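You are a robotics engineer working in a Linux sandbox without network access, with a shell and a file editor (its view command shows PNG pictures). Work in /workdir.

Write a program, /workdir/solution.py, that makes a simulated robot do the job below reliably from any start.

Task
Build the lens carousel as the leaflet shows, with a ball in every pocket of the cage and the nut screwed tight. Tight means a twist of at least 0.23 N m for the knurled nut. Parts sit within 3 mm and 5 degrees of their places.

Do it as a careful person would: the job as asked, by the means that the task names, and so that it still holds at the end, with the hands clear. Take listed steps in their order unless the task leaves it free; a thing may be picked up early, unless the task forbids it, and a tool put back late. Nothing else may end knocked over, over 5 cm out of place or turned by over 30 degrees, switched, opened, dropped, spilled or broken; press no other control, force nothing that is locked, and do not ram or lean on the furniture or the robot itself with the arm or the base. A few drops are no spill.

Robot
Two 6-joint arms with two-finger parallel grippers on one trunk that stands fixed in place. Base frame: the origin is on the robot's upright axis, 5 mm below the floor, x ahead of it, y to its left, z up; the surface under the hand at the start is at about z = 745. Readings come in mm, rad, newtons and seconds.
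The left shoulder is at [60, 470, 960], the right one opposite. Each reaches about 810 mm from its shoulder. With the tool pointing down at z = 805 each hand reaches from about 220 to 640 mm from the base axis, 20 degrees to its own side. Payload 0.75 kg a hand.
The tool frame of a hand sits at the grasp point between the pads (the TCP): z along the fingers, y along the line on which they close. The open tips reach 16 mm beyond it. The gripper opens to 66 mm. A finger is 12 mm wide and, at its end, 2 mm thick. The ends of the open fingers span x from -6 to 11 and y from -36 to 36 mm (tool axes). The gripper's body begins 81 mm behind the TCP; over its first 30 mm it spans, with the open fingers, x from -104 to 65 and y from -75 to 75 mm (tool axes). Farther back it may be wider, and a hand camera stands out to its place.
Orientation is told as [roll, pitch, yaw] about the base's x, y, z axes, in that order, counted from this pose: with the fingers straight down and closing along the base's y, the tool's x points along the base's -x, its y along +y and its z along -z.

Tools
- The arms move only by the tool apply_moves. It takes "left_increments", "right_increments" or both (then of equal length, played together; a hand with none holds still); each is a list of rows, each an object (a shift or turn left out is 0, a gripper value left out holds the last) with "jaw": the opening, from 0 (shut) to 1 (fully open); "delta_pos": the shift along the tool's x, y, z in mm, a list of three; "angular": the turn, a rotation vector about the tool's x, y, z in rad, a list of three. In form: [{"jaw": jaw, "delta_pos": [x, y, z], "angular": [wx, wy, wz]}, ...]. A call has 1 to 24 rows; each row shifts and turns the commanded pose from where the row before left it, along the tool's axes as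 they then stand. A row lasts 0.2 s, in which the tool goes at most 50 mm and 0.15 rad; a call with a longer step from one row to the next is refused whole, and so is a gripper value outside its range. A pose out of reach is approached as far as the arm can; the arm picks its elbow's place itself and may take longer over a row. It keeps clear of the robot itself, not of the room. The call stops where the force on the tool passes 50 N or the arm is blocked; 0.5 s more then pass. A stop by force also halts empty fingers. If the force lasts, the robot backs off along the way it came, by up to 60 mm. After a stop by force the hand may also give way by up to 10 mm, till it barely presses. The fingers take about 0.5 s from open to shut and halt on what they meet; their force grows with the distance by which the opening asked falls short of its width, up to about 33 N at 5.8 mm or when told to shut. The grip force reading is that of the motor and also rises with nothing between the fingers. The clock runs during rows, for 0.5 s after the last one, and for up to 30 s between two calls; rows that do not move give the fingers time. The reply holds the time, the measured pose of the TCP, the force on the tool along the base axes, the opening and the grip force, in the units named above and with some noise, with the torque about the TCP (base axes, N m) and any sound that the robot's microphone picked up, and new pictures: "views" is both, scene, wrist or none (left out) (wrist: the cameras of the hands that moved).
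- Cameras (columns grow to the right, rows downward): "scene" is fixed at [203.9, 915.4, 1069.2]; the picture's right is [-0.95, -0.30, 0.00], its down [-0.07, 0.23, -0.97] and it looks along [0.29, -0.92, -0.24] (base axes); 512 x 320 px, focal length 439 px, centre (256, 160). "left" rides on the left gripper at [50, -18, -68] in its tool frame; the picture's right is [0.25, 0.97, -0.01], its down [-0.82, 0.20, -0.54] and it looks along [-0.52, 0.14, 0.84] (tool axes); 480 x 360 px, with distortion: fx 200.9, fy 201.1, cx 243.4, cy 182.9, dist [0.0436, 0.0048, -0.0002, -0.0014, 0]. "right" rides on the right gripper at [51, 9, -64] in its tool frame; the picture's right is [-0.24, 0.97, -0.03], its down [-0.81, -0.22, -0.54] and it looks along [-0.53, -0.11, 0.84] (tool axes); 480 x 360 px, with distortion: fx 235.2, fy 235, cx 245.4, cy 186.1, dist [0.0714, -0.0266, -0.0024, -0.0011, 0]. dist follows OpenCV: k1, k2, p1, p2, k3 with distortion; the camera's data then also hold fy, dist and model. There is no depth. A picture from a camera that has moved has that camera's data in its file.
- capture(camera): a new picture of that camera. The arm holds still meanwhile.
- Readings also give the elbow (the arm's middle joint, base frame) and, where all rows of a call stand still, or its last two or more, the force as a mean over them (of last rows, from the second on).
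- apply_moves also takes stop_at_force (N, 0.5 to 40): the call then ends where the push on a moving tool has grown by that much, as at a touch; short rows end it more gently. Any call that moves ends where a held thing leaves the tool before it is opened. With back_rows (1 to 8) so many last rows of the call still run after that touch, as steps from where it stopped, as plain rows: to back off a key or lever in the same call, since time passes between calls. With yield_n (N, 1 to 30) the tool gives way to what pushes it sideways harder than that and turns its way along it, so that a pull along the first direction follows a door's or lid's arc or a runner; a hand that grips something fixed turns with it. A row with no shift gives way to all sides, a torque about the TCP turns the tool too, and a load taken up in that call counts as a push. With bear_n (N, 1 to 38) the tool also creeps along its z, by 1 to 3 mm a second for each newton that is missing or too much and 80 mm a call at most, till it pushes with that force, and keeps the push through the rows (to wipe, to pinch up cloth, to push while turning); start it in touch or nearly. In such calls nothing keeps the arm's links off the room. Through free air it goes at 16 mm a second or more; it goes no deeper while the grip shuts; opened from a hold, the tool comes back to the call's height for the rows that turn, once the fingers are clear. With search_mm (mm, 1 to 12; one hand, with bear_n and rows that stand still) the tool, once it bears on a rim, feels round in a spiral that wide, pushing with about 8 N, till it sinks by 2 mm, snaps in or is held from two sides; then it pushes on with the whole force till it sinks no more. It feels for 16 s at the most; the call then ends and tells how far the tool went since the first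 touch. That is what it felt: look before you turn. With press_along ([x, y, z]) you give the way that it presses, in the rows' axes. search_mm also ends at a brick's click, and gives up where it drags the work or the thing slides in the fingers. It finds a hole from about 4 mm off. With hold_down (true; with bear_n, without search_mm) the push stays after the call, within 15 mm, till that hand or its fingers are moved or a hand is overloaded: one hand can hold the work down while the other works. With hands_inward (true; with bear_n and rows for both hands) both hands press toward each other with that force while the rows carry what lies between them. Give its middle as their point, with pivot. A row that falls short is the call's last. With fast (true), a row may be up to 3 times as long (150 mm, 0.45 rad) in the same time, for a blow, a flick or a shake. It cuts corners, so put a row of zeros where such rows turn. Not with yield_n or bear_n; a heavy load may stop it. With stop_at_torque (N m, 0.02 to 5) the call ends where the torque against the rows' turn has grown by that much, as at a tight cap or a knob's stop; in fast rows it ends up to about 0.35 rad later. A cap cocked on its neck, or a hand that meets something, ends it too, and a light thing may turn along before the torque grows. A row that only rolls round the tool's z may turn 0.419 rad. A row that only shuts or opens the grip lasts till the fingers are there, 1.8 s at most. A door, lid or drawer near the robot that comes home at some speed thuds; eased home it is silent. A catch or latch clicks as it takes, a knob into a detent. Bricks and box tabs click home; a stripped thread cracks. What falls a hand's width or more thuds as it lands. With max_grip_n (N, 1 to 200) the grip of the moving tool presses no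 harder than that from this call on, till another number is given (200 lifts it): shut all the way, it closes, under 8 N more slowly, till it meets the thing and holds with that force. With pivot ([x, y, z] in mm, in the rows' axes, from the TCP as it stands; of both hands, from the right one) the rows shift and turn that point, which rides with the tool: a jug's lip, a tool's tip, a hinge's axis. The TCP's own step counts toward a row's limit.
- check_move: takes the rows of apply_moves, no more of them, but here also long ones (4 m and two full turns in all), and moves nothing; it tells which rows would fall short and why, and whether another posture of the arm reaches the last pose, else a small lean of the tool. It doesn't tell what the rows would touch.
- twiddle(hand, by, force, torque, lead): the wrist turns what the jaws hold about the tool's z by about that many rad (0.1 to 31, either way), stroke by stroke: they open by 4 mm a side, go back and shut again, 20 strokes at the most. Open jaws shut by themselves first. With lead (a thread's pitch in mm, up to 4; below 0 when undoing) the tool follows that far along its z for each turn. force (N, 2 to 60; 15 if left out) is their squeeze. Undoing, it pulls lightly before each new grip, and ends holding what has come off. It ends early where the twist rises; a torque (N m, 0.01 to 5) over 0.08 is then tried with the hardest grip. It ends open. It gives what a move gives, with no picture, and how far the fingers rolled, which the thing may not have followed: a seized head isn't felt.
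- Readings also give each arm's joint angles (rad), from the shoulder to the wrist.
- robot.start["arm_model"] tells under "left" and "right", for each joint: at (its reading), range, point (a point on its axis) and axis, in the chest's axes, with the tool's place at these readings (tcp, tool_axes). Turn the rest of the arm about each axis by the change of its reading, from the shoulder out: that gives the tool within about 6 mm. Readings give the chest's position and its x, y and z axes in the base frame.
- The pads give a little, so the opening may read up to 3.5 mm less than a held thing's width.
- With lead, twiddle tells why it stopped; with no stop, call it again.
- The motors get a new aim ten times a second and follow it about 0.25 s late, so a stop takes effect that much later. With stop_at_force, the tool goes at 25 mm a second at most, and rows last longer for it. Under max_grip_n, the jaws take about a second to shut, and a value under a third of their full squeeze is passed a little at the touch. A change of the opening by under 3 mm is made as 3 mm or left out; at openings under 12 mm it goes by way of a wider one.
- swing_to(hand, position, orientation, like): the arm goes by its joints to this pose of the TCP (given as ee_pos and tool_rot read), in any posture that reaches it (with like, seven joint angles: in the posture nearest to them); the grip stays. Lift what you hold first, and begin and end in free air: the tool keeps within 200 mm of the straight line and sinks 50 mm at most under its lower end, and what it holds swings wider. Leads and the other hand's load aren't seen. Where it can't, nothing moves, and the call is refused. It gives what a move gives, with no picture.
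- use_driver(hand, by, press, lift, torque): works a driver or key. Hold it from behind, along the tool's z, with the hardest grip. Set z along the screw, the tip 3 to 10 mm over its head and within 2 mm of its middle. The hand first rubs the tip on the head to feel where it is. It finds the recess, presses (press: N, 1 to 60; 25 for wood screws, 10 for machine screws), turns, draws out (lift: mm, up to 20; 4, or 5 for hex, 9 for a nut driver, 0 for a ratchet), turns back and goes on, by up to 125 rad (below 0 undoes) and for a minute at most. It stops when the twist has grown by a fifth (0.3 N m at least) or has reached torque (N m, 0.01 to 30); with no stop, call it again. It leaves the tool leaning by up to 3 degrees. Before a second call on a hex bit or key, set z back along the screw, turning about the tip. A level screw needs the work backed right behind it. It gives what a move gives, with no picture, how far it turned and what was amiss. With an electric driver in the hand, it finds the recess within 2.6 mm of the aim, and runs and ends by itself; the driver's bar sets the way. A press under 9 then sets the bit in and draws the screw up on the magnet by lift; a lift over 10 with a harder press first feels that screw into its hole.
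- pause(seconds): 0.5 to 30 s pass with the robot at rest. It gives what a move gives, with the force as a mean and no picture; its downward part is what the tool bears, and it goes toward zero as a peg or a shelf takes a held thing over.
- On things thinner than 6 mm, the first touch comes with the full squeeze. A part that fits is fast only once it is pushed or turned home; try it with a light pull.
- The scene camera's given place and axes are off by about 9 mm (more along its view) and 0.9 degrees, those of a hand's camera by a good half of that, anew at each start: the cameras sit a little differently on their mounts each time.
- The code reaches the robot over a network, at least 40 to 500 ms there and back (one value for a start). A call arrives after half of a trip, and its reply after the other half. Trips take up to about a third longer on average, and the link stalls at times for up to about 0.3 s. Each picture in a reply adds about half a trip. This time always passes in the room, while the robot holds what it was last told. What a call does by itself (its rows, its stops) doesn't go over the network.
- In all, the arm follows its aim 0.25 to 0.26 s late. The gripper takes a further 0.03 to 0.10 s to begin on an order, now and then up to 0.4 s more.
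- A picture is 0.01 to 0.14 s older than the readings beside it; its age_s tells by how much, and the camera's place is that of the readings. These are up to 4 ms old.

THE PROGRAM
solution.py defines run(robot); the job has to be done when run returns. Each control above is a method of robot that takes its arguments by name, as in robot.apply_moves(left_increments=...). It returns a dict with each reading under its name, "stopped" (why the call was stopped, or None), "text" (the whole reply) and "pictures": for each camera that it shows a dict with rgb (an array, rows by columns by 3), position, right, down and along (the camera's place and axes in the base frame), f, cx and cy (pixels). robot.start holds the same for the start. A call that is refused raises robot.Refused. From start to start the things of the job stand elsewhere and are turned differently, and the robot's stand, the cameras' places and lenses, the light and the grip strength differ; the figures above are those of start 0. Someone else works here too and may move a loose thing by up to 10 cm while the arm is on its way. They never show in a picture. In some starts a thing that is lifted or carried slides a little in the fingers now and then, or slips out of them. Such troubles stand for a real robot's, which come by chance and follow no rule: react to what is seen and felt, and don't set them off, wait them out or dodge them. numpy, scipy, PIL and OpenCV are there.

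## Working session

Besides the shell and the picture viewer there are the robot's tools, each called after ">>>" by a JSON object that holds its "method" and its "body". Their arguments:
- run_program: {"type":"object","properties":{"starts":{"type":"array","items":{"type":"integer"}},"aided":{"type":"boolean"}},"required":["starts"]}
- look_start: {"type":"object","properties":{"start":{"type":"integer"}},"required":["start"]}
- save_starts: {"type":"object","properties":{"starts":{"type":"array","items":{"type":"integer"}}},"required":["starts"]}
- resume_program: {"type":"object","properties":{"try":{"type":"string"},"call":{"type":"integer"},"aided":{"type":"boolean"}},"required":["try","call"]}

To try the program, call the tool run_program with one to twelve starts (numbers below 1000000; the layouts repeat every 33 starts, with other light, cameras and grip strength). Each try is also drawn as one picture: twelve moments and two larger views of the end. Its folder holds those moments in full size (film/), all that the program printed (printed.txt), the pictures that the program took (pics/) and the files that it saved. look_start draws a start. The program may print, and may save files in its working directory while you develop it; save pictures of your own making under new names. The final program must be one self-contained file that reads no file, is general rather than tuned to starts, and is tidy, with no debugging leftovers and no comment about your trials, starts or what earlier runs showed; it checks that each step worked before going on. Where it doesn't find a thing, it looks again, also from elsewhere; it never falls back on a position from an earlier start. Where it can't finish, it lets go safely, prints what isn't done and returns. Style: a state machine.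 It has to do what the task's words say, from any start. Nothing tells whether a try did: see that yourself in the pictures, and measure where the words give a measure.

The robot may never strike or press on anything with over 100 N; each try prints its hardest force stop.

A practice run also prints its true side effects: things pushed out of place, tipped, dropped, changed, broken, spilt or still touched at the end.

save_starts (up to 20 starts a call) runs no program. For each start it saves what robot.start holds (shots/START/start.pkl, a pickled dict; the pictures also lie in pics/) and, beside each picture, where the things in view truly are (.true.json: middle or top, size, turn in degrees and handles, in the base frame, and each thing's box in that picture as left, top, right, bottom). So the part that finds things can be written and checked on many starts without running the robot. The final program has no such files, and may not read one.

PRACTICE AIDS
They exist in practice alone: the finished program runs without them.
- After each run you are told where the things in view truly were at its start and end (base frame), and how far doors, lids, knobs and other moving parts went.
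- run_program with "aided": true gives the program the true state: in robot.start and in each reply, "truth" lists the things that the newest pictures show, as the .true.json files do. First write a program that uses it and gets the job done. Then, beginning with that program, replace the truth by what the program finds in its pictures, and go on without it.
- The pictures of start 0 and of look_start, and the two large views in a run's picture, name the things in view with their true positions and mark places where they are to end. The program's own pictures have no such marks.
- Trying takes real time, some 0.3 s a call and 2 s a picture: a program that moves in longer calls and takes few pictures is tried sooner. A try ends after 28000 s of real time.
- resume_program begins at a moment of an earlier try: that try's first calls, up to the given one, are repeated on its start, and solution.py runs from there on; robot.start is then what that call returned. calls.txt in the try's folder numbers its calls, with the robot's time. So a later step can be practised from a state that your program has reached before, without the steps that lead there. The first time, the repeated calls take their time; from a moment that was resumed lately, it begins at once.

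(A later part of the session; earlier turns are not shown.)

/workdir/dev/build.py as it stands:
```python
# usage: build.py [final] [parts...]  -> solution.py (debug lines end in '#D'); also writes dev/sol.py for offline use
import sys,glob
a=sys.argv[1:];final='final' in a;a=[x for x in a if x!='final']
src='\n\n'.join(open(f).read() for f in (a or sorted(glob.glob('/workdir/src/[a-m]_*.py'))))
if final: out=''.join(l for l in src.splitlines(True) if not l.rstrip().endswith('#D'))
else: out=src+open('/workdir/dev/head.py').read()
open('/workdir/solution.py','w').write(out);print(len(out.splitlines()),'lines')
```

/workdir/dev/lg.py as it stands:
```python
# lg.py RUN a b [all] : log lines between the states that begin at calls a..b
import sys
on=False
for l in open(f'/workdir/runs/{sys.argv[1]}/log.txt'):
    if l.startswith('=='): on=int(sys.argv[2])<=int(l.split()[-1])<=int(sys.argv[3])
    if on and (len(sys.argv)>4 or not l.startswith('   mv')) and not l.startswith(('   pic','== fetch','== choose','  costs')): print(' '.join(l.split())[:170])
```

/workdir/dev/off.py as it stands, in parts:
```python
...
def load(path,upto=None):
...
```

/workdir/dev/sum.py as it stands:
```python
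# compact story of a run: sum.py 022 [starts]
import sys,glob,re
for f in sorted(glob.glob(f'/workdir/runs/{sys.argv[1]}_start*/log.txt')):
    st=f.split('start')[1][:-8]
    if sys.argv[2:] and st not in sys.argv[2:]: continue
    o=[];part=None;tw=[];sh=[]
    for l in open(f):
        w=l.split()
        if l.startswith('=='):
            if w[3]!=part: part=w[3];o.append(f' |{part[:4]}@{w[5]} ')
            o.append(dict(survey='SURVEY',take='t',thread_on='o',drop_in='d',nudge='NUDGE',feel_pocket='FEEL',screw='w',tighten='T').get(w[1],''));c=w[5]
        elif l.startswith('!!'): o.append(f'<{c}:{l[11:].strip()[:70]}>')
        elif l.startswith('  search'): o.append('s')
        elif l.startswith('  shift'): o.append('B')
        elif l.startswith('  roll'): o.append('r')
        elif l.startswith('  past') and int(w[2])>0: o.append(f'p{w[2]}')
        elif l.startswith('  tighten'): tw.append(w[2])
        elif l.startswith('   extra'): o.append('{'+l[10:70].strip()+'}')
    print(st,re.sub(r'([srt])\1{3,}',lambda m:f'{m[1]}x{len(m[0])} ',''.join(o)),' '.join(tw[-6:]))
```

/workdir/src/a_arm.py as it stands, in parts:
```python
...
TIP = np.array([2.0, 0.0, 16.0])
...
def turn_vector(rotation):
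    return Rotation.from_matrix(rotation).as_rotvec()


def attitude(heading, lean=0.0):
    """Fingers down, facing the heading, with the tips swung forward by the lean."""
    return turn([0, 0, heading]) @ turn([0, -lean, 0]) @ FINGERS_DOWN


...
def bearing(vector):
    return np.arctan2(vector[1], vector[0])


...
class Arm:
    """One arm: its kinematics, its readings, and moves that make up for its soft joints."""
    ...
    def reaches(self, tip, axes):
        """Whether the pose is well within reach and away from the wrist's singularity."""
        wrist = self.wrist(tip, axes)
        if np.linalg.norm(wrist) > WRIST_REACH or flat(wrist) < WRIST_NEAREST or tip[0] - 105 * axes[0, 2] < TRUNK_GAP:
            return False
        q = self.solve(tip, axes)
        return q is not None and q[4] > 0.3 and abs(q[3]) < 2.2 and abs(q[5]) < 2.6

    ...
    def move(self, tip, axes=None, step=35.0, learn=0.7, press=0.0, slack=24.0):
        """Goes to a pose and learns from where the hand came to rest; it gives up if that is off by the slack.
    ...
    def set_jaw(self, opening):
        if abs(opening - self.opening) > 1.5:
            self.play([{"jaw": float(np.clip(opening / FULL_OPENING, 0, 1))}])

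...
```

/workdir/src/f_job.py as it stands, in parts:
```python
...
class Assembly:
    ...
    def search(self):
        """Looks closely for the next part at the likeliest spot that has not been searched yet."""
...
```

```bash
cd /workdir; sort -n tmp/mem.txt | head -1; python dev/sum.py 024; grep -h -A8 BUG runs/024*/log.txt | head -30
```

```text
63  |None@1 SURVEY |race@39 Bto |bush@97 to |cage@122 to |ball@159 tdtdtdtdtdtdtdtdtd |disc@409 to |plat@448 to |wash@488 to |nut@519 to |[]@548 wrx7 wT 0.18 0.42 0.42 0.45 0.41
64  |None@1 SURVEY |race@39 toNUDGE |bush@91 top1 |cage@123 to |ball@162 tdtdtdtdtdtdtdtdstsx7 tsstd |disc@438 to |plat@472 to |wash@503 to |nut@540 tstsx13 SURVEYtstsx27 SURVEYtstsx36 SURVEYtstsx43 SURVEYts 
65  |None@1 SURVEY |race@39 to |bush@83 top1 |cage@114 top1 |ball@149 tdtdtdtdtdtdtdtdsstsstsstststd |disc@457 to |plat@495 to |wash@532 to |nut@564 t{'right hand out of reach, approached as far as the arm can':}<564:right hand out of reach, approached as far as the arm can>t{'right hand out of reach, approached as far as the arm can':}<579:right hand out of reach, approached as far as the arm can>tsx12 SURVEYt{'right hand out of reach, approached as far as the arm can':}<690:right hand out of reach, approached as far as the arm can>tstsx22 SURVEYt{'right hand out of reach, approached as far as the arm can':}<857:right hand out of reach, approached as far as the arm can>t{'right hand out of reach, approached as far as the arm can':}<871:right hand out of reach, approached as far as the arm can>tsx32 SURVEYt{'right hand out of reach, approached as far as the arm can':}<1074:right hand out of reach, approached as far as the arm can>t{'right hand out of reach, approached as far as the arm can':}<1089:right hand out of reach, approached as far as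 the arm can>tsx41 SURVEYt{'right hand out of reach, approached as far as the arm can':}<1333:right hand out of reach, approached as far as the arm can>t{'right hand out of reach, approached as far as the arm can':}<1348:right hand out of reach, approached as far as the arm can> 
66  |None@1 SURVEY |race@39 Bto |bush@96 to |cage@128 top1 |ball@165 tdtdtdtdtdtdssstdtdtsstd |disc@438 top1 |plat@477 to |wash@516 to |nut@546 top1 |[]@579 wwrx8 wT 0.38 0.38 0.41 0.44 0.42 0.46
67  |None@1 SURVEY |race@39 to |bush@81 top4 |cage@116 to |ball@157 tdtdtdtdtdtdtdtdstststd |disc@416 to |plat@455 to |wash@492 top1 |nut@526 top1 |[]@559 wwrx8 wT 0.38 0.36 0.38 0.43 0.44 0.43
68  |None@1 SURVEY |race@39 top1 |bush@80 top1 |cage@105 top1 |ball@139 tdtdtdtdtdtdtdttssttstdtssstd |disc@441 to |plat@476 to |wash@509 to |nut@546 to |[]@581 wwrx6 wT<640:the left hand is held up> 0.26 0.49
69  |None@1 SURVEY |race@39 Bto |bush@98 top1 |cage@129 to |ball@165 tdtdtdtdtdtdtdtdtd |disc@408 to |plat@449 to |wash@490 to |nut@520 to |[]@551 wrx7 wT 0.31 0.39 0.38 0.4 0.43 0.47
70  |None@1 SURVEY |race@39 Bto |bush@94 to |cage@122 to |ball@154 tdtdtdtdtdtdtdssstdtstsx5 tsstd |disc@458 to |plat@494 to |wash@531 to |nut@561 top1 |[]@591 wwrx8 wT 0.14 0.22 0.31 0.37 0.4 0.43
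71  |None@1 SURVEY |race@39 to |bush@86 top1 |cage@121 to |ball@155 tdtdtdtdtdtdtdtdsx5 td |disc@406 to |plat@442 to |wash@472 to |nut@502 to |[]@536 wwrx7 wT 0.1 0.27 0.21 0.22 0.31 0.35
72  |None@1 SURVEY |race@39 Bto |bush@100 top1 |cage@131 to |ball@165 tdtdtdtdtdtdtdtdtsstsx4 tststsstd |disc@473 to |plat@508 to |wash@538 top1 |nut@579 top1 |[]@614 wwrx6 wT 0.38 0.42 0.43 0.43 0.23 0.37sort: cannot read: tmp/mem.txt: No such file or directory
```

```bash
cd /workdir && ls -la tmp/mem* dev/watch.sh; pgrep -af watch; grep "found nut" runs/024_start6[45]/log.txt; python dev/lg.py 024_start64 540 556 a | cut -c1-200; python dev/lg.py 024_start65 564 600 a | cut -c1-200;  python dev/lg.py 024_start68 640 700 a | cut -c1-200
```

```text
-rwxr-xr-x 1 agent agent 162 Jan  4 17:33 dev/watch.sh
-rw-r--r-- 1 agent agent 515 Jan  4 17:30 tmp/mem.py
48 [watchdogd]
runs/024_start64/log.txt:  found nut [([276, -148, 749], 0.54)]
runs/024_start64/log.txt:  found nut [([276, -147, 749], 0.6)]
runs/024_start64/log.txt:  found nut [([276, -146, 749], 0.52)]
runs/024_start64/log.txt:  found nut [([275, -146, 749], 0.55)]
runs/024_start64/log.txt:  found nut [([276, -146, 749], 0.54)]
runs/024_start65/log.txt:  found nut [([222, -348, 736], 0.62)]
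runs/024_start65/log.txt:  found nut [([222, -349, 736], 0.61)]
runs/024_start65/log.txt:  found nut [([222, -348, 736], 0.64)]
runs/024_start65/log.txt:  found nut [([222, -348, 736], 0.6)]
runs/024_start65/log.txt:  found nut [([221, -348, 737], 0.59)]
mv r [ 280. -500. 978.4] e [-4.9 3.4 5.4] trim [-2.5 2.5 8. ] F [2.5, 0.0, -0.4] 65.5
== sight_base left nut 772.4 541
mv l [440.6 172.5 860.3] e [-1.6 1.3 -2.7] trim [0.2 0.7 0.1] F [-2.8, 2.3, 0.2] 65.9
mv l [400.7 127.6 860.3] e [ 0.1 0.7 -3. ] trim [ 1.4 -0.2 2. ] F [2.4, -2.6, -0.5] 65.9
stack [437.8 133.4 748. ] moved [ 0.1 -1.6 -0.4] 0.71 []
== take left nut 838.7 545
mv l [285.8 -91.8 799.4] e [ 0.7 1.3 -5. ] trim [ 1.3 -0.7 4.1] F [-3.4, 6.9, 0.6] 65.9
mv l [ 238.8 -108.2 799.4] e [-1.2 1.4 -5.2] trim [ 0.8 -1.6 7.6] F [-0.8, -0.3, -1.7] 65.9
close nut [ 274.3 -144.8 752.3] d [-1.3 3.1 2.8] 0.0 0.31 lead 0.54 []
== search left nut 844.5 549
mv l [280. 500. 978.] e [ 0.9 -6.1 11.2] trim [ 1.6 -2.6 11.2] F [0.8, 0.0, 0.4] 65.9
mv r [ 280.9 -194. 869.5] e [-0.3 -0. 3.1] trim [1. 0.1 4.2] F [-1.8, -2.2, 0.0] 65.5
mv r [ 237. -160.6 869.5] e [0.9 0.4 1.3] trim [1.2 0.1 2. ] F [-1.4, -0.4, 0.0] 65.5
search [ 275.6 -147.9 757. ] [([274.0, -147.0, 750.0], 0.63)] []
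mv r [ 280. -500. 978.] e [-2.7 0.3 -2. ] trim [ 0.6 -0.1 1.1] F [2.5, -0.3, 0.3] 65.5
== sight_base left nut 850.2 555
mv l [440.7 170.9 859.9] e [0. 2. 3.1] trim [1. 1.6 5.6] F [-2.6, 2.3, -0.5] 65.9
mv l [400.8 126.1 859.9] e [0.3 0.1 0. ] trim [1. 0.2 3.4] F [3.0, -3.6, -1.2] 65.9
stack [437.7 133.4 747.9] moved [-0.1 0.1 -0.1] 0.72 []
== take right nut 727.8 564
mv r [ 237. -329.8 787.1] e [1.7 2.8 7.5] trim [ 1.3 -1.3 4.7] F [1.8, 1.4, -1.9] 65.6
mv r [ 237. -377.7 787.1] e [2.3 0.8 0.7] trim [ 0.1 -3.2 -0.5] F [1.8, 0.7, -1.7] 65.6
close nut [ 222.7 -347.6 734.9] d [ 1. 0.5 -1.5] 0.0 0.52 lead 0.62 []
plan 0.4 [224.5 24. 100. ]
mv r [ 221.7 -346.3 775.9] e [-2.3 -1.5 -1.1] trim [-1.5 -3.8 -1.1] F [-1.3, -0.9, 1.0] 41.7
mv r [ 221.7 -346.3 767.7] e [ 1.2 -0.4 -0.5] trim [ 0.1 -2.7 -0.3] F [-0.4, 0.0, 1.1] 41.7
extra {'right hand out of reach, approached as far as the arm can': "row 1 (row 1: the arm would meet the robot's body; short by 10.0 mm and 0.017 rad)"}
stop right right hand out of reach, approached as far as the arm can
!! TROUBLE right hand out of reach, approached as far as the arm can
== recover right nut 741.0 572
mv r [ 223.2 -346. 833.9] e [-1.1 -2.4 -1.8] trim [-0.8 -2.4 0. ] F [0.4, -0.4, -2.0] 53.6
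== inspect right nut 743.5 574
mv r [413.1 -16. 845.3] e [ -3.4 -5.8 -13.3] trim [-0. -0.8 1.3] F [-3.5, -4.7, -0.3] 65.6
mv r [363.9 18.3 845.3] e [-2.4 4.5 1.5] trim [2.4 3.3 6.9] F [-0.6, 0.7, 1.0] 65.6
stack [404.4 24. 733.6] moved [ 0.2 0.2 -0.3] 0.74 []
seat? nut [ 0.8 0.3 -4.4] 0.0 0.23 0.03 []
== take right nut 751.3 579
mv r [ 237. -343.7 785.7] e [4.3 2.1 3.3] trim [4.1 0.1 5.8] F [2.3, 1.7, -1.3] 65.6
mv r [ 246.1 -368.5 785.7] e [ 1.5 -1.1 2.1] trim [ 1.1 -1.4 3.5] F [1.3, 0.9, -1.9] 65.6
close nut [ 222.3 -347.7 734.8] d [-0.4 -0.1 -0.1] 0.0 0.53 lead 0.52 []
plan 0.56 [224.5 24. 100. ]
extra {'right hand out of reach, approached as far as the arm can': "row 13 (row 13: the arm would meet the robot's body; short by 2.0 mm and 0.07 rad)"}
stop right right hand out of reach, approached as far as the arm can
!! TROUBLE right hand out of reach, approached as far as the arm can
== recover right nut 762.1 585
mv r [ 221.1 -352.3 833.6] e [-0.7 -2.1 1.1] trim [ 0. -0.6 2.1] F [0.4, 0.1, -2.3] 53.6
== inspect right nut 764.4 587
mv r [413.3 -15.8 845. ] e [ -0.8 -3.8 -12.6] trim [0.5 0.9 1.3] F [-3.7, -3.7, 0.2] 65.6
mv r [364. 18.5 845. ] e [-3.2 2. -7.8] trim [1.1 3.6 6.9] F [1.5, 3.5, -1.9] 65.6
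stack [404.4 23.8 733.7] moved [-0.1 -0.1 0.1] 0.74 []
seat? nut [ 0.3 0.1 -3.4] 0.0 0.29 0.09 []
== take right nut 771.5 592
mv r [ 237. -319.4 785.6] e [ 0.6 3.3 12.1] trim [ 3.4 2.2 12.4] F [1.9, 2.2, -1.0] 65.6
mv r [ 237. -378.8 785.6] e [-0. 2.9 9.4] trim [ 3. -0.1 6.8] F [3.0, 1.6, -1.9] 65.6
close nut [ 222.5 -347.7 735.9] d [0.2 0. 1.1] 0.0 0.46 lead 0.53 []
== search right nut 778.1 596
mv r [ 237. -391. 836.6] e [ 1.8 -3.3 0.6] trim [ 3. -2.1 1.2] F [0.0, 0.0, -2.1] 65.6
mv r [ 237. -343.1 836.6] e [-1.2 -3.2 -2.6] trim [1.7 0.1 0.7] F [-1.4, -0.5, 0.2] 65.6
search [ 222.3 -347.7 742.7] [] []
== search right nut 782.3 600
mv r [ 290.7 -333.5 836.6] e [-0.3 -1.1 -2.8] trim [2.5 2.4 2.5] F [-2.1, -0.3, -0.2] 65.6
mv r [ 315.3 -388.2 836.6] e [-0.9 3.2 0.6] trim [2.7 3.2 4.5] F [1.5, 0.6, -1.2] 65.6
search [ 332.3 -347.7 742.7] [] []
== tighten left [] 836.4 640
mv l [487.9 103.3 812. ] e [ 0.2 -1. -1.2] trim [ 0.2 -1.5 3.6] F [5.1, -3.8, -1.8] 45.6
mv l [488.4 102.7 810.8] e [0.1 0.1 0.1] trim [ 0.2 -1.2 4. ] F [1.3, -1.3, 7.1] 32.1 press 8
mv l [488.4 102.7 810.8] e [ 0.1 0.1 -0. ] trim [ 0.2 -1.2 4. ] F [0.8, -1.1, 12.9] 32.1 press 14
mv l [488.4 102.7 810.8] e [ 0.2 0.2 -0. ] trim [ 0.2 -1.2 4. ] F [-1.0, 0.7, 17.2] 32.1 press 20
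mv l [488.4 102.7 810.8] e [0.2 0.4 0. ] trim [ 0.2 -1.2 4. ] F [-0.5, -0.6, 19.0] 32.1 press 26
tighten 284.81 0.26 [488.7 102.9 810.8] [0.2, -0.7, 18.2]
tighten 284.35 0.49 [488.6 103. 810.8] [3.6, -3.3, 21.0]
mv l [488.6 102.8 810.7] e [-0.2 -0.3 -0. ] trim [ 0.2 -1.2 4. ] F [4.6, -2.6, 3.6] 32.1
mv l [488.2 101.4 833.8] e [-0.8 -0.8 -1.8] trim [ 0.2 -1.2 4. ] F [0.7, -0.7, -1.5] 44.1
mv l [487.4 100.6 844. ] e [ 0.7 -0.6 -1. ] trim [ 0.7 -0.7 5.3] F [0.0, 0.4, -1.8] 44.1
mv l [280. 500. 963.8] e [-29.7 -18. 7.8] trim [ 0.2 -0.2 6. ] F [2.4, 0.5, 0.7] 44.1
mv l [250.3 482. 971.7] e [-24. -19.2 8. ] trim [ 0.2 -0.2 6. ] F [2.0, 0.1, 0.9] 44.1
!! TROUBLE the left hand is held up
real 950.07 cpu 49.73
```

```bash
cd /workdir && cat dev/seq.py; python dev/seq.py 024_start64 540 552
```

```text
# seq.py run a b names...: truth of things at each picture between calls a and b; montage of these pictures in tmp/m.png
import sys,pickle,numpy as np
sys.path.insert(0,'/workdir/dev');from mont import mont
L=pickle.load(open(f'/workdir/runs/{sys.argv[1]}/log.pkl','rb'));ims=[];lab=[]
for i in range(int(sys.argv[2]),min(len(L),int(sys.argv[3]))):
    o=L[i][2]
    for h,p in (o.get('pictures') or {}).items():
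        ims.append(p['rgb'][:,:,::-1]);lab.append(i)
        if sys.argv[4:]: print(i,h[0],[(*map(int,t['centre']),t['tilt'],int(t['yaw'])) for t in o.get('truth') or [] if any(t['name'].endswith(n) for n in sys.argv[4:])])
n=len(ims);mont(ims,3 if n<=6 else 4,'/workdir/tmp/m.png',1 if n<=3 else .8 if n<=6 else .62,lab)
```

View /workdir/tmp/m.png

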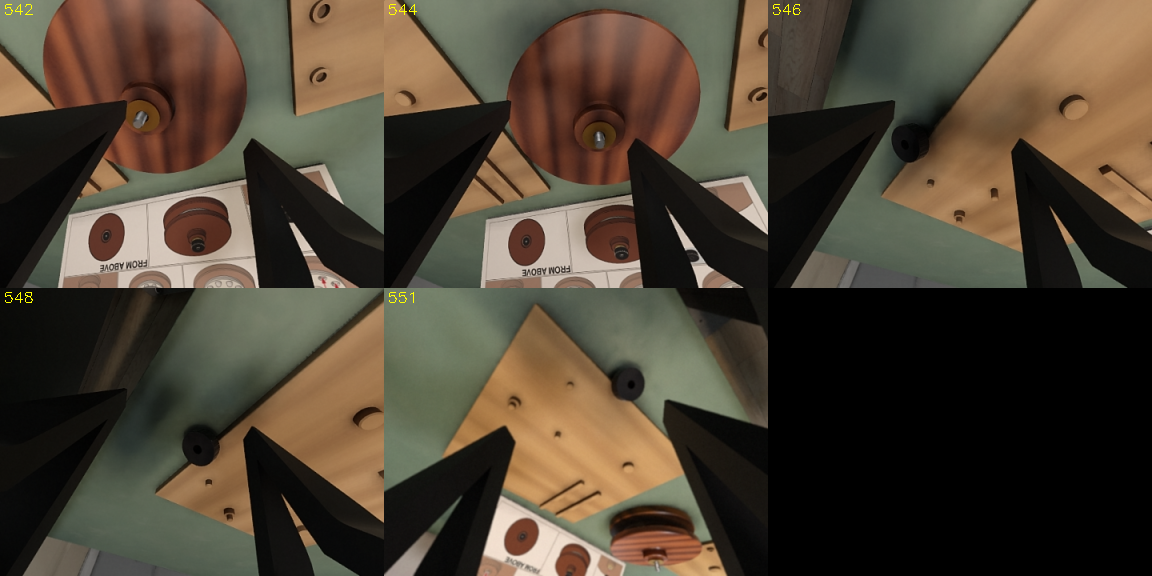

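```bash
cd /workdir && ls shots | tr '\n' ' '; cat > tmp/lay.py <<'E'
import glob,json,pickle,numpy as np,re,os
R={}
def add(lay,ts):
    for t in ts:
        n=t['name'].split()[-1]
        if n=='board': n=t['name'].split()[0]+'b'
        L=R.setdefault(lay,{}).setdefault(n,[])
        if (n=='ball' and all(np.hypot(*(np.array(t['centre'][:2])-u['centre'][:2]))>5 for u in L)) or not L: L.append(t)
for d in glob.glob('shots/*'):
    for f in glob.glob(d+'/**/*.true.json',recursive=True):
        j=json.load(open(f));add(int(d.split('/')[1])%33,j if isinstance(j,list) else [v for v in j.values() if isinstance(v,list)][0])
for f in sorted(glob.glob('runs/02[0-3]_start*/log.pkl')):
    L=pickle.load(open(f,'rb'))
    for c in L[:39]: add(int(re.search(r'start(\d+)',f)[1])%33,c[2].get('truth') or [])
pickle.dump(R,open('tmp/lay.pkl','wb'))
E
python tmp/lay.py; cat > tmp/lay2.py <<'E'
import pickle,numpy as np
R=pickle.load(open('tmp/lay.pkl','rb'))
for l in sorted(R):
    r=R[l];z0=r['base'][0]['foot_top_z'][0];o=[]
    b=r.get('bearingb',[None])[0]
    for n in ('race','disc','cage','bush','washer','nut'):
        if n not in r: o.append(n[:1]+' ?');continue
        t=r[n][0];a=np.radians(b['yaw']);d=np.array(t['centre'][:2])-b['centre'][:2];u=d@[[np.cos(a),-np.sin(a)],[np.sin(a),np.cos(a)]]
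        o.append(f"{n[:1]}({u[0]:.0f},{u[1]:.0f})z{t['foot_top_z'][0]-z0:.0f}"+(f"t{t['tilt']}" if t['tilt']>1 else '')+(f"@{t['centre'][0]:.0f},{t['centre'][1]:.0f}" if t['centre'][0]<290 else ''))
    print(l,' '.join(o),'balls minx',min(int(t['centre'][0]) for t in r['ball']),'maxx',max(int(t['centre'][0]) for t in r['ball']),'pl',r['platter'][0]['tilt'],int(r['platter'][0]['foot_top_z'][0]-z0))
E
python tmp/lay2.py
```

```text
0 1 10 11 12 13 14 15 16 17 18 19 2 20 21 22 23 24 25 26 27 28 29 3 30 31 32 4 5 6 7 8 9 Traceback (most recent call last):
  File "/workdir/tmp/lay2.py", line 8, in <module>
    t=r[n][0];a=np.radians(b['yaw']);d=np.array(t['centre'][:2])-b['centre'][:2];u=d@[[np.cos(a),-np.sin(a)],[np.sin(a),np.cos(a)]]
                           ~^^^^^^^
TypeError: 'NoneType' object is not subscriptable
```

```bash
cd /workdir && sed -i "s/b=r.get('bearingb',\[None\])\[0\]/b=r.get('bearingb',[dict(yaw=-90,centre=[400,-230])])[0]/" tmp/lay2.py && python tmp/lay2.py; python -c "
import pickle;R=pickle.load(open('/workdir/tmp/lay.pkl','rb'));print(R[0]['bearingb'],R[0]['nut'])"
```

```text
0 r(-49,73)z17 d(-71,-57)z9 c(107,118)z9 b(34,-11)z9 w(105,-56)z16 n(27,-79)z9 balls minx 323 maxx 565 pl 0 9
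1 r(-96,64)z19 d(57,49)z10 c(-108,-82)z10 b(-23,-120)z10@280,-207 w(82,-71)z17 n ? balls minx 323 maxx 568 pl 0 10
2 r(-72,74)z18 d(-75,-73)z10 c(75,72)z10 b(53,-36)z10 w(112,-43)z17 n(21,-81)z10 balls minx 306 maxx 601 pl 0 10
3 r(-68,69)z18 d(-74,-72)z10 c(135,137)z10 b(17,-139)z10@288,-279 w(110,-42)z17 n(123,-86)z10 balls minx 320 maxx 624 pl 0 10
4 r(-6,38)z17 d(-64,-83)z9 c(170,22)z9 b(37,-93)z9 w(104,-131)z16@269,-334 n(51,-43)z9 balls minx 342 maxx 591 pl 0 9
5 r(-174,107)z17 d(-168,-28)z9 c(-37,118)z9 b(12,-100)z0 w(5,12)z16 n ? balls minx 259 maxx 527 pl 0 9
6 r(-188,94)z16 d(-195,-38)z9 c(5,139)z9 b(-51,-91)z9 w(-26,-14)z15 n ? balls minx 311 maxx 580 pl 0 9
7 r(-162,70)z18 d(-117,-60)z9 c(29,179)z9 b(-24,-72)z9 w(47,25)z17 n ? balls minx 304 maxx 553 pl 0 9
8 r(-68,72)z16 d(-68,-66)z8 c(109,120)z8 b(21,-155)z0@278,-69 w(104,-38)z15 n(36,-122)z8 balls minx 277 maxx 502 pl 0 8
9 r(-77,159)z18 d(114,170)z9 c(-114,27)z9 b(-30,-47)z9 w(70,7)z17 n ? balls minx 334 maxx 624 pl 0 9
10 r(-121,84)z18 d(-111,-57)z10 c(63,149)z10 b(85,-104)z10 w(68,-18)z17 n ? balls minx 287 maxx 548 pl 0 10
11 r(-214,171)z16 d(-245,45)z8 c(-88,141)z8 b(-61,-19)z8 w(-78,34)z15 n(-178,-53)z0 balls minx 315 maxx 587 pl 0 8
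12 r(-65,157)z18 d(-39,26)z10 c(66,284)z-2t6 b(54,45)z10 w(129,90)z17 n ? balls minx 256 maxx 537 pl 0 10
13 r(-72,76)z18 d(-74,-72)z9 c(135,132)z9 b(138,-85)z9 w(111,-40)z17 n(26,-67)z9 balls minx 274 maxx 509 pl 0 9
14 r(-34,117)z18 d(-21,-26)z10 c(114,133)z10 b(111,-25)z10 w(162,21)z17 n(184,-42)z10 balls minx 351 maxx 619 pl 0 10
15 r(-67,68)z18 d(-72,-71)z9 c(71,70)z9 b(41,-15)z9 w(107,-40)z17 n(118,-125)z9 balls minx 331 maxx 594 pl 0 9
16 r(-40,126)z17 d(-44,-10)z9 c(106,185)z9 b(90,-32)z9 w(127,16)z16 n(118,-91)z-2t13 balls minx 343 maxx 587 pl 0 9
17 r(-93,65)z17 d(-94,-61)z9 c(44,68)z9 b(91,-107)z9 w(76,-37)z16 n(36,-119)z9@281,-266 balls minx 239 maxx 492 pl 0 9
18 r(-68,71)z16 d(-69,-66)z9 c(69,66)z9 b(91,145)z0 w(103,-39)z15 n(60,-121)z9 balls minx 236 maxx 589 pl 0 9
19 r(-161,77)z18 d(-159,-61)z10 c(11,154)z10 b(-41,-6)z10 w(22,-23)z17 n ? balls minx 322 maxx 570 pl 0 10
20 r(-103,151)z17 d(-75,15)z9 c(38,258)z-3t8 b(-24,85)z9 w(92,78)z16 n(79,-16)z9 balls minx 241 maxx 532 pl 0 9
21 r(-82,109)z16 d(-70,-13)z9 c(51,120)z9 b(41,203)z0 w(89,23)z15 n(100,-76)z-3t15 balls minx 315 maxx 530 pl 0 9
22 r(-79,70)z18 d(-74,-72)z10 c(148,134)z10 b(1,-19)z10 w(113,-42)z17 n(98,-89)z10 balls minx 292 maxx 521 pl 0 10
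23 r(-156,111)z16 d(-143,-25)z9 c(63,146)z-2t7 b(55,-56)z9 w(25,19)z15 n ? balls minx 412 maxx 653 pl 0 9
24 r(-41,78)z17 d(-80,-57)z9 c(131,90)z9 b(40,-93)z9 w(97,-81)z16 n(100,-173)z9@227,-330 balls minx 332 maxx 595 pl 0 9
25 r(-71,73)z18 d(-72,-70)z10 c(73,69)z10 b(4,-20)z10 w(108,-41)z17 n(19,-103)z10 balls minx 333 maxx 560 pl 0 10
26 r(-57,79)z19 d(87,44)z10 c(-91,-68)z10 b(70,-172)z10@228,-300 w(100,-77)z18 n(106,-148)z10@252,-336 balls minx 377 maxx 605 pl 0 10
27 r(-75,93)z16 d(-70,-41)z8 c(71,172)z-4t8 b(37,3)z8 w(102,-6)z15 n(33,-94)z8 balls minx 345 maxx 590 pl 0 8
28 r(-72,75)z18 d(-74,-71)z9 c(114,158)z-2t7 b(17,-59)z9 w(109,-41)z17 n(104,-85)z9@257,-291 balls minx 342 maxx 635 pl 0 9
29 r(-132,149)z18 d(-113,8)z9 c(83,222)z9 b(70,-30)z9 w(70,57)z17 n ? balls minx 261 maxx 535 pl 0 9
30 r(-46,102)z16 d(-34,-27)z9 c(136,150)z9 b(28,32)z9 w(126,20)z15 n ? balls minx 303 maxx 568 pl 0 9
31 r(-190,77)z16 d(-183,-52)z8 c(30,117)z-2t7 b(-101,-12)z8 w(-16,-22)z15 n ? balls minx 288 maxx 551 pl 0 8
32 r(-76,25)z16 d(-84,-98)z8 c(109,-7)z8 b(101,-126)z8@274,-331 w(79,-81)z15 n ? balls minx 294 maxx 546 pl 0 8
  File "<string>", line 2, in <module>
    import pickle;R=pickle.load(open('/workdir/tmp/lay.pkl','rb'));print(R[0]['bearingb'],R[0]['nut'])
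                                                                         ~~~~^^^^^^^^^^^^
KeyError: 'bearingb'
```

```bash
cd /workdir && ls runs/024_start65/film; grep -h "extra" runs/0[12]*/log.txt | grep -o "row [0-9]*: [a-z' ]*" | sed 's/row [0-9]*: //' | sort | uniq -c; ls src dev
```

```text
00_0s.png
01_49s.png
02_122s.png
03_187s.png
04_289s.png
05_440s.png
06_670s.png
07_825s.png
08_1020s.png
09_1256s.png
10_1546s.png
11_1827s.png
      3 joint 
     27 the arm would meet the robot's body
dev:
arm0.py
ba.py
base0.py
build.py
dump.py
ed.py
fing.py
grab.py
head.py
kin.py
lg.py
lint.py
mont.py
off.py
replay.py
seq.py
sum.py
tr.py
v0.py
watch.sh

src:
a_arm.py
b_cam.py
c_parts.py
d_scene.py
e_hand.py
f_job.py
x_k.py
x_survey.py
```

View /workdir/runs/024_start65/film.png

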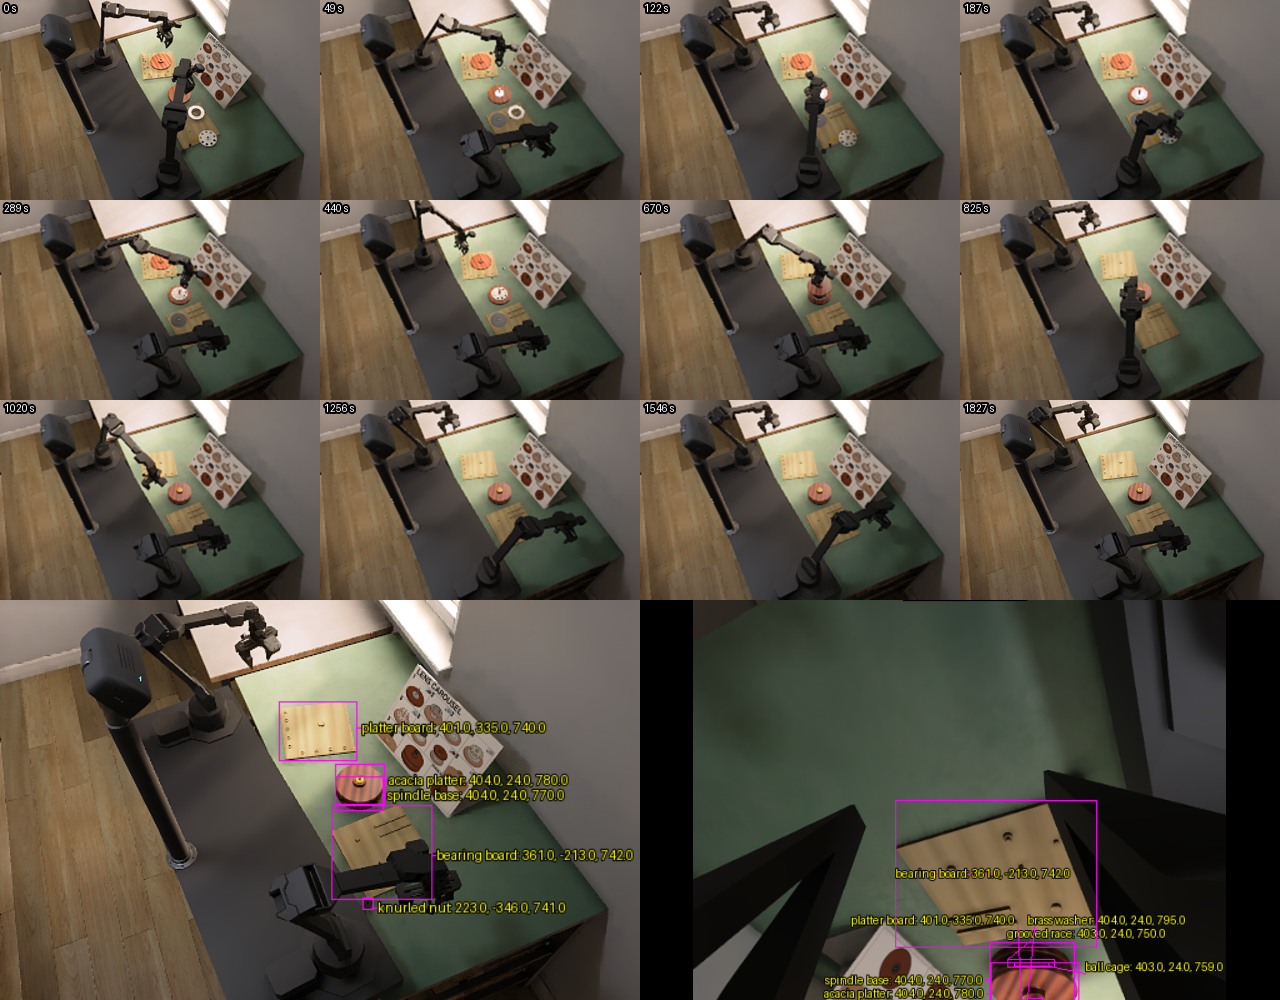

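```bash
cd /workdir
cat > src/x_body.py <<'E'
def run(robot):
    import re, pickle
    out = []
    rng = np.random.default_rng(int(robot.start['left_ee_pos'][0] * 10))
    arms = [Arm(robot, 'right'), Arm(robot, 'left')]
    for a in arms:
        a.move([330, 480 * a.sign, 960], attitude(0.0))
    for arm in arms:
        arm.move([380, 250 * arm.sign, 950], attitude(-0.6 * arm.sign))
        arm.set_jaw(44)
        n = 0
        while n < 260:
            y, z = rng.uniform(-100, 330) * arm.sign if n < 200 else rng.uniform(330, 600) * arm.sign, rng.uniform(735, 880)
            lean = rng.uniform(-0.6, 0.5)
            heading = bearing(np.array([230, y, 0]) - arm.shoulder) + rng.uniform(-1.8, 1.8)
            axes = attitude(heading, lean)
            if not arm.reaches(np.array([360, y, z]), axes):
                continue
            n += 1
            keep = arm.command
            here, now = keep
            tcp = np.array([360, y, z]) - axes @ TIP
            rows = [{"delta_pos": (now.T @ (tcp - here)).tolist(), "angular": turn_vector(now.T @ axes).tolist()},
                    {"delta_pos": (axes.T @ [-260, 0, 0]).tolist()}]
            r = robot.check_move(**{f"{arm.side}_increments": rows})
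            out.append((arm.sign, y, z, heading, lean, r['text']))
        arm.move([330, 480 * arm.sign, 960], attitude(0.0))
    pickle.dump(out, open('body.pkl', 'wb'))
E
python dev/build.py final src/a_arm.py src/x_body.py
```

```text
325 lines
```

>>> {"method": "run_program", "body": {"starts": [65,64], "aided": true}}

```text
start 65: the program ran to its end; ended at 52 s after 528 calls; force stops 0; side effects: none; picture: runs/025_start65/film.png
truly, at the start (base frame, mm): spindle base middle [405.0, 28.0, 770.0], turned -106.0 degrees; grooved race middle [425.0, -154.0, 750.0], turned 59.0 degrees; bronze bush middle [274.0, -331.0, 760.0], turned 73.0 degrees; ball cage middle [393.0, -338.0, 746.0], turned -170.0 degrees; steel ball middle [329.0, 439.0, 748.0], turned -25.0 degrees; steel ball middle [431.0, 237.0, 748.0], turned 67.0 degrees; steel ball middle [429.0, 172.0, 739.0], turned -3.0 degrees; steel ball middle [546.0, 214.0, 739.0], turned -31.0 degrees; thrust disc middle [302.0, -146.0, 745.0], turned -67.0 degrees; acacia platter middle [429.0, 346.0, 752.0], turned -88.0 degrees; brass washer middle [319.0, -309.0, 748.0], turned -76.0 degrees; knurled nut middle [223.0, -346.0, 741.0], turned 75.0 degrees; platter board middle [401.0, 334.0, 740.0], turned -109.0 degrees; bearing board middle [361.0, -214.0, 742.0], turned -93.0 degrees; carousel leaflet middle [685.0, 8.0, 864.0], turned -87.0 degrees
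truly, at the end (base frame, mm): spindle base middle [405.0, 28.0, 770.0], turned -106.0 degrees; grooved race middle [425.0, -154.0, 750.0], turned 59.0 degrees; bronze bush middle [274.0, -331.0, 760.0], turned 73.0 degrees; ball cage middle [393.0, -338.0, 746.0], turned -170.0 degrees; steel ball middle [329.0, 439.0, 748.0], turned -25.0 degrees; steel ball middle [431.0, 237.0, 748.0], turned 67.0 degrees; steel ball middle [429.0, 172.0, 739.0], turned -3.0 degrees; steel ball middle [546.0, 214.0, 739.0], turned -31.0 degrees; thrust disc middle [302.0, -146.0, 745.0], turned -67.0 degrees; acacia platter middle [429.0, 346.0, 752.0], turned -88.0 degrees; brass washer middle [319.0, -309.0, 748.0], turned -76.0 degrees; knurled nut middle [223.0, -346.0, 741.0], turned 75.0 degrees; platter board middle [401.0, 334.0, 740.0], turned -109.0 degrees; bearing board middle [361.0, -214.0, 742.0], turned -93.0 degrees

start 64: the program ran to its end; ended at 174 s after 528 calls; force stops 0; side effects: none; picture: runs/025_start64/film.png
truly, at the start (base frame, mm): spindle base middle [432.0, 135.0, 789.0], turned -70.0 degrees; grooved race middle [477.0, -40.0, 768.0], turned -110.0 degrees; bronze bush middle [388.0, -129.0, 778.0], turned 52.0 degrees; ball cage middle [517.0, -260.0, 762.0], turned 105.0 degrees; steel ball middle [334.0, 421.0, 765.0], turned -4.0 degrees; steel ball middle [338.0, 310.0, 765.0], turned -65.0 degrees; steel ball middle [342.0, 501.0, 765.0], turned 7.0 degrees; steel ball middle [292.0, 459.0, 771.0], turned 112.0 degrees; steel ball middle [288.0, 331.0, 769.0], turned -93.0 degrees; steel ball middle [291.0, 291.0, 765.0], turned 94.0 degrees; steel ball middle [383.0, 311.0, 765.0], turned 1.0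 degrees; steel ball middle [551.0, 295.0, 756.0], turned -27.0 degrees; steel ball middle [417.0, 307.0, 765.0], turned -109.0 degrees; thrust disc middle [348.0, -47.0, 763.0], turned 173.0 degrees; acacia platter middle [424.0, 418.0, 769.0], turned -168.0 degrees; brass washer middle [378.0, -214.0, 765.0], turned -108.0 degrees
truly, at the end (base frame, mm): spindle base middle [432.0, 135.0, 789.0], turned -70.0 degrees; grooved race middle [477.0, -40.0, 768.0], turned -110.0 degrees; bronze bush middle [388.0, -129.0, 778.0], turned 52.0 degrees; ball cage middle [517.0, -260.0, 762.0], turned 105.0 degrees; steel ball middle [334.0, 421.0, 765.0], turned -4.0 degrees; steel ball middle [338.0, 310.0, 765.0], turned -65.0 degrees; steel ball middle [342.0, 501.0, 765.0], turned 7.0 degrees; steel ball middle [292.0, 459.0, 771.0], turned 112.0 degrees; steel ball middle [288.0, 331.0, 769.0], turned -93.0 degrees; steel ball middle [291.0, 291.0, 765.0], turned 94.0 degrees; steel ball middle [383.0, 311.0, 765.0], turned 1.0 degrees; steel ball middle [551.0, 295.0, 756.0], turned -27.0 degrees; steel ball middle [417.0, 307.0, 765.0], turned -109.0 degrees; thrust disc middle [348.0, -47.0, 763.0], turned 173.0 degrees; acacia platter middle [424.0, 418.0, 769.0], turned -168.0 degrees; brass washer middle [378.0, -214.0, 765.0], turned -108.0 degrees
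```

```bash
cd /workdir && python - <<'E'
import pickle,re,collections
D=pickle.load(open('runs/025_start65/body.pkl','rb'))
for d in D[:3]: print(d[:5],d[5][:700])
print(collections.Counter(re.sub(r'-?[\d.]+','N',m) for d in D for m in re.findall(r'row \d: [^;]*',d[5])))
E
```

```text
(-1, -173.00637440866825, 878.1348271580075, np.float64(-0.2864801053214556), -0.4013096352184204) every row is in reach
(-1, -213.70247060578924, 767.4143688809609, np.float64(1.3352438113251361), -0.1289614079227393) right hand would fall short: row 2 (row 2: the arm would meet the robot's body; short by 125.0 mm and 0.0 rad; no clear posture reaches the last pose from here)
(-1, -310.3052179577301, 864.9415531414344, np.float64(-0.7856342362015842), 0.34543860126749926) every row is in reach
Counter({"row N: the arm would meet the robot's body": 389})
```

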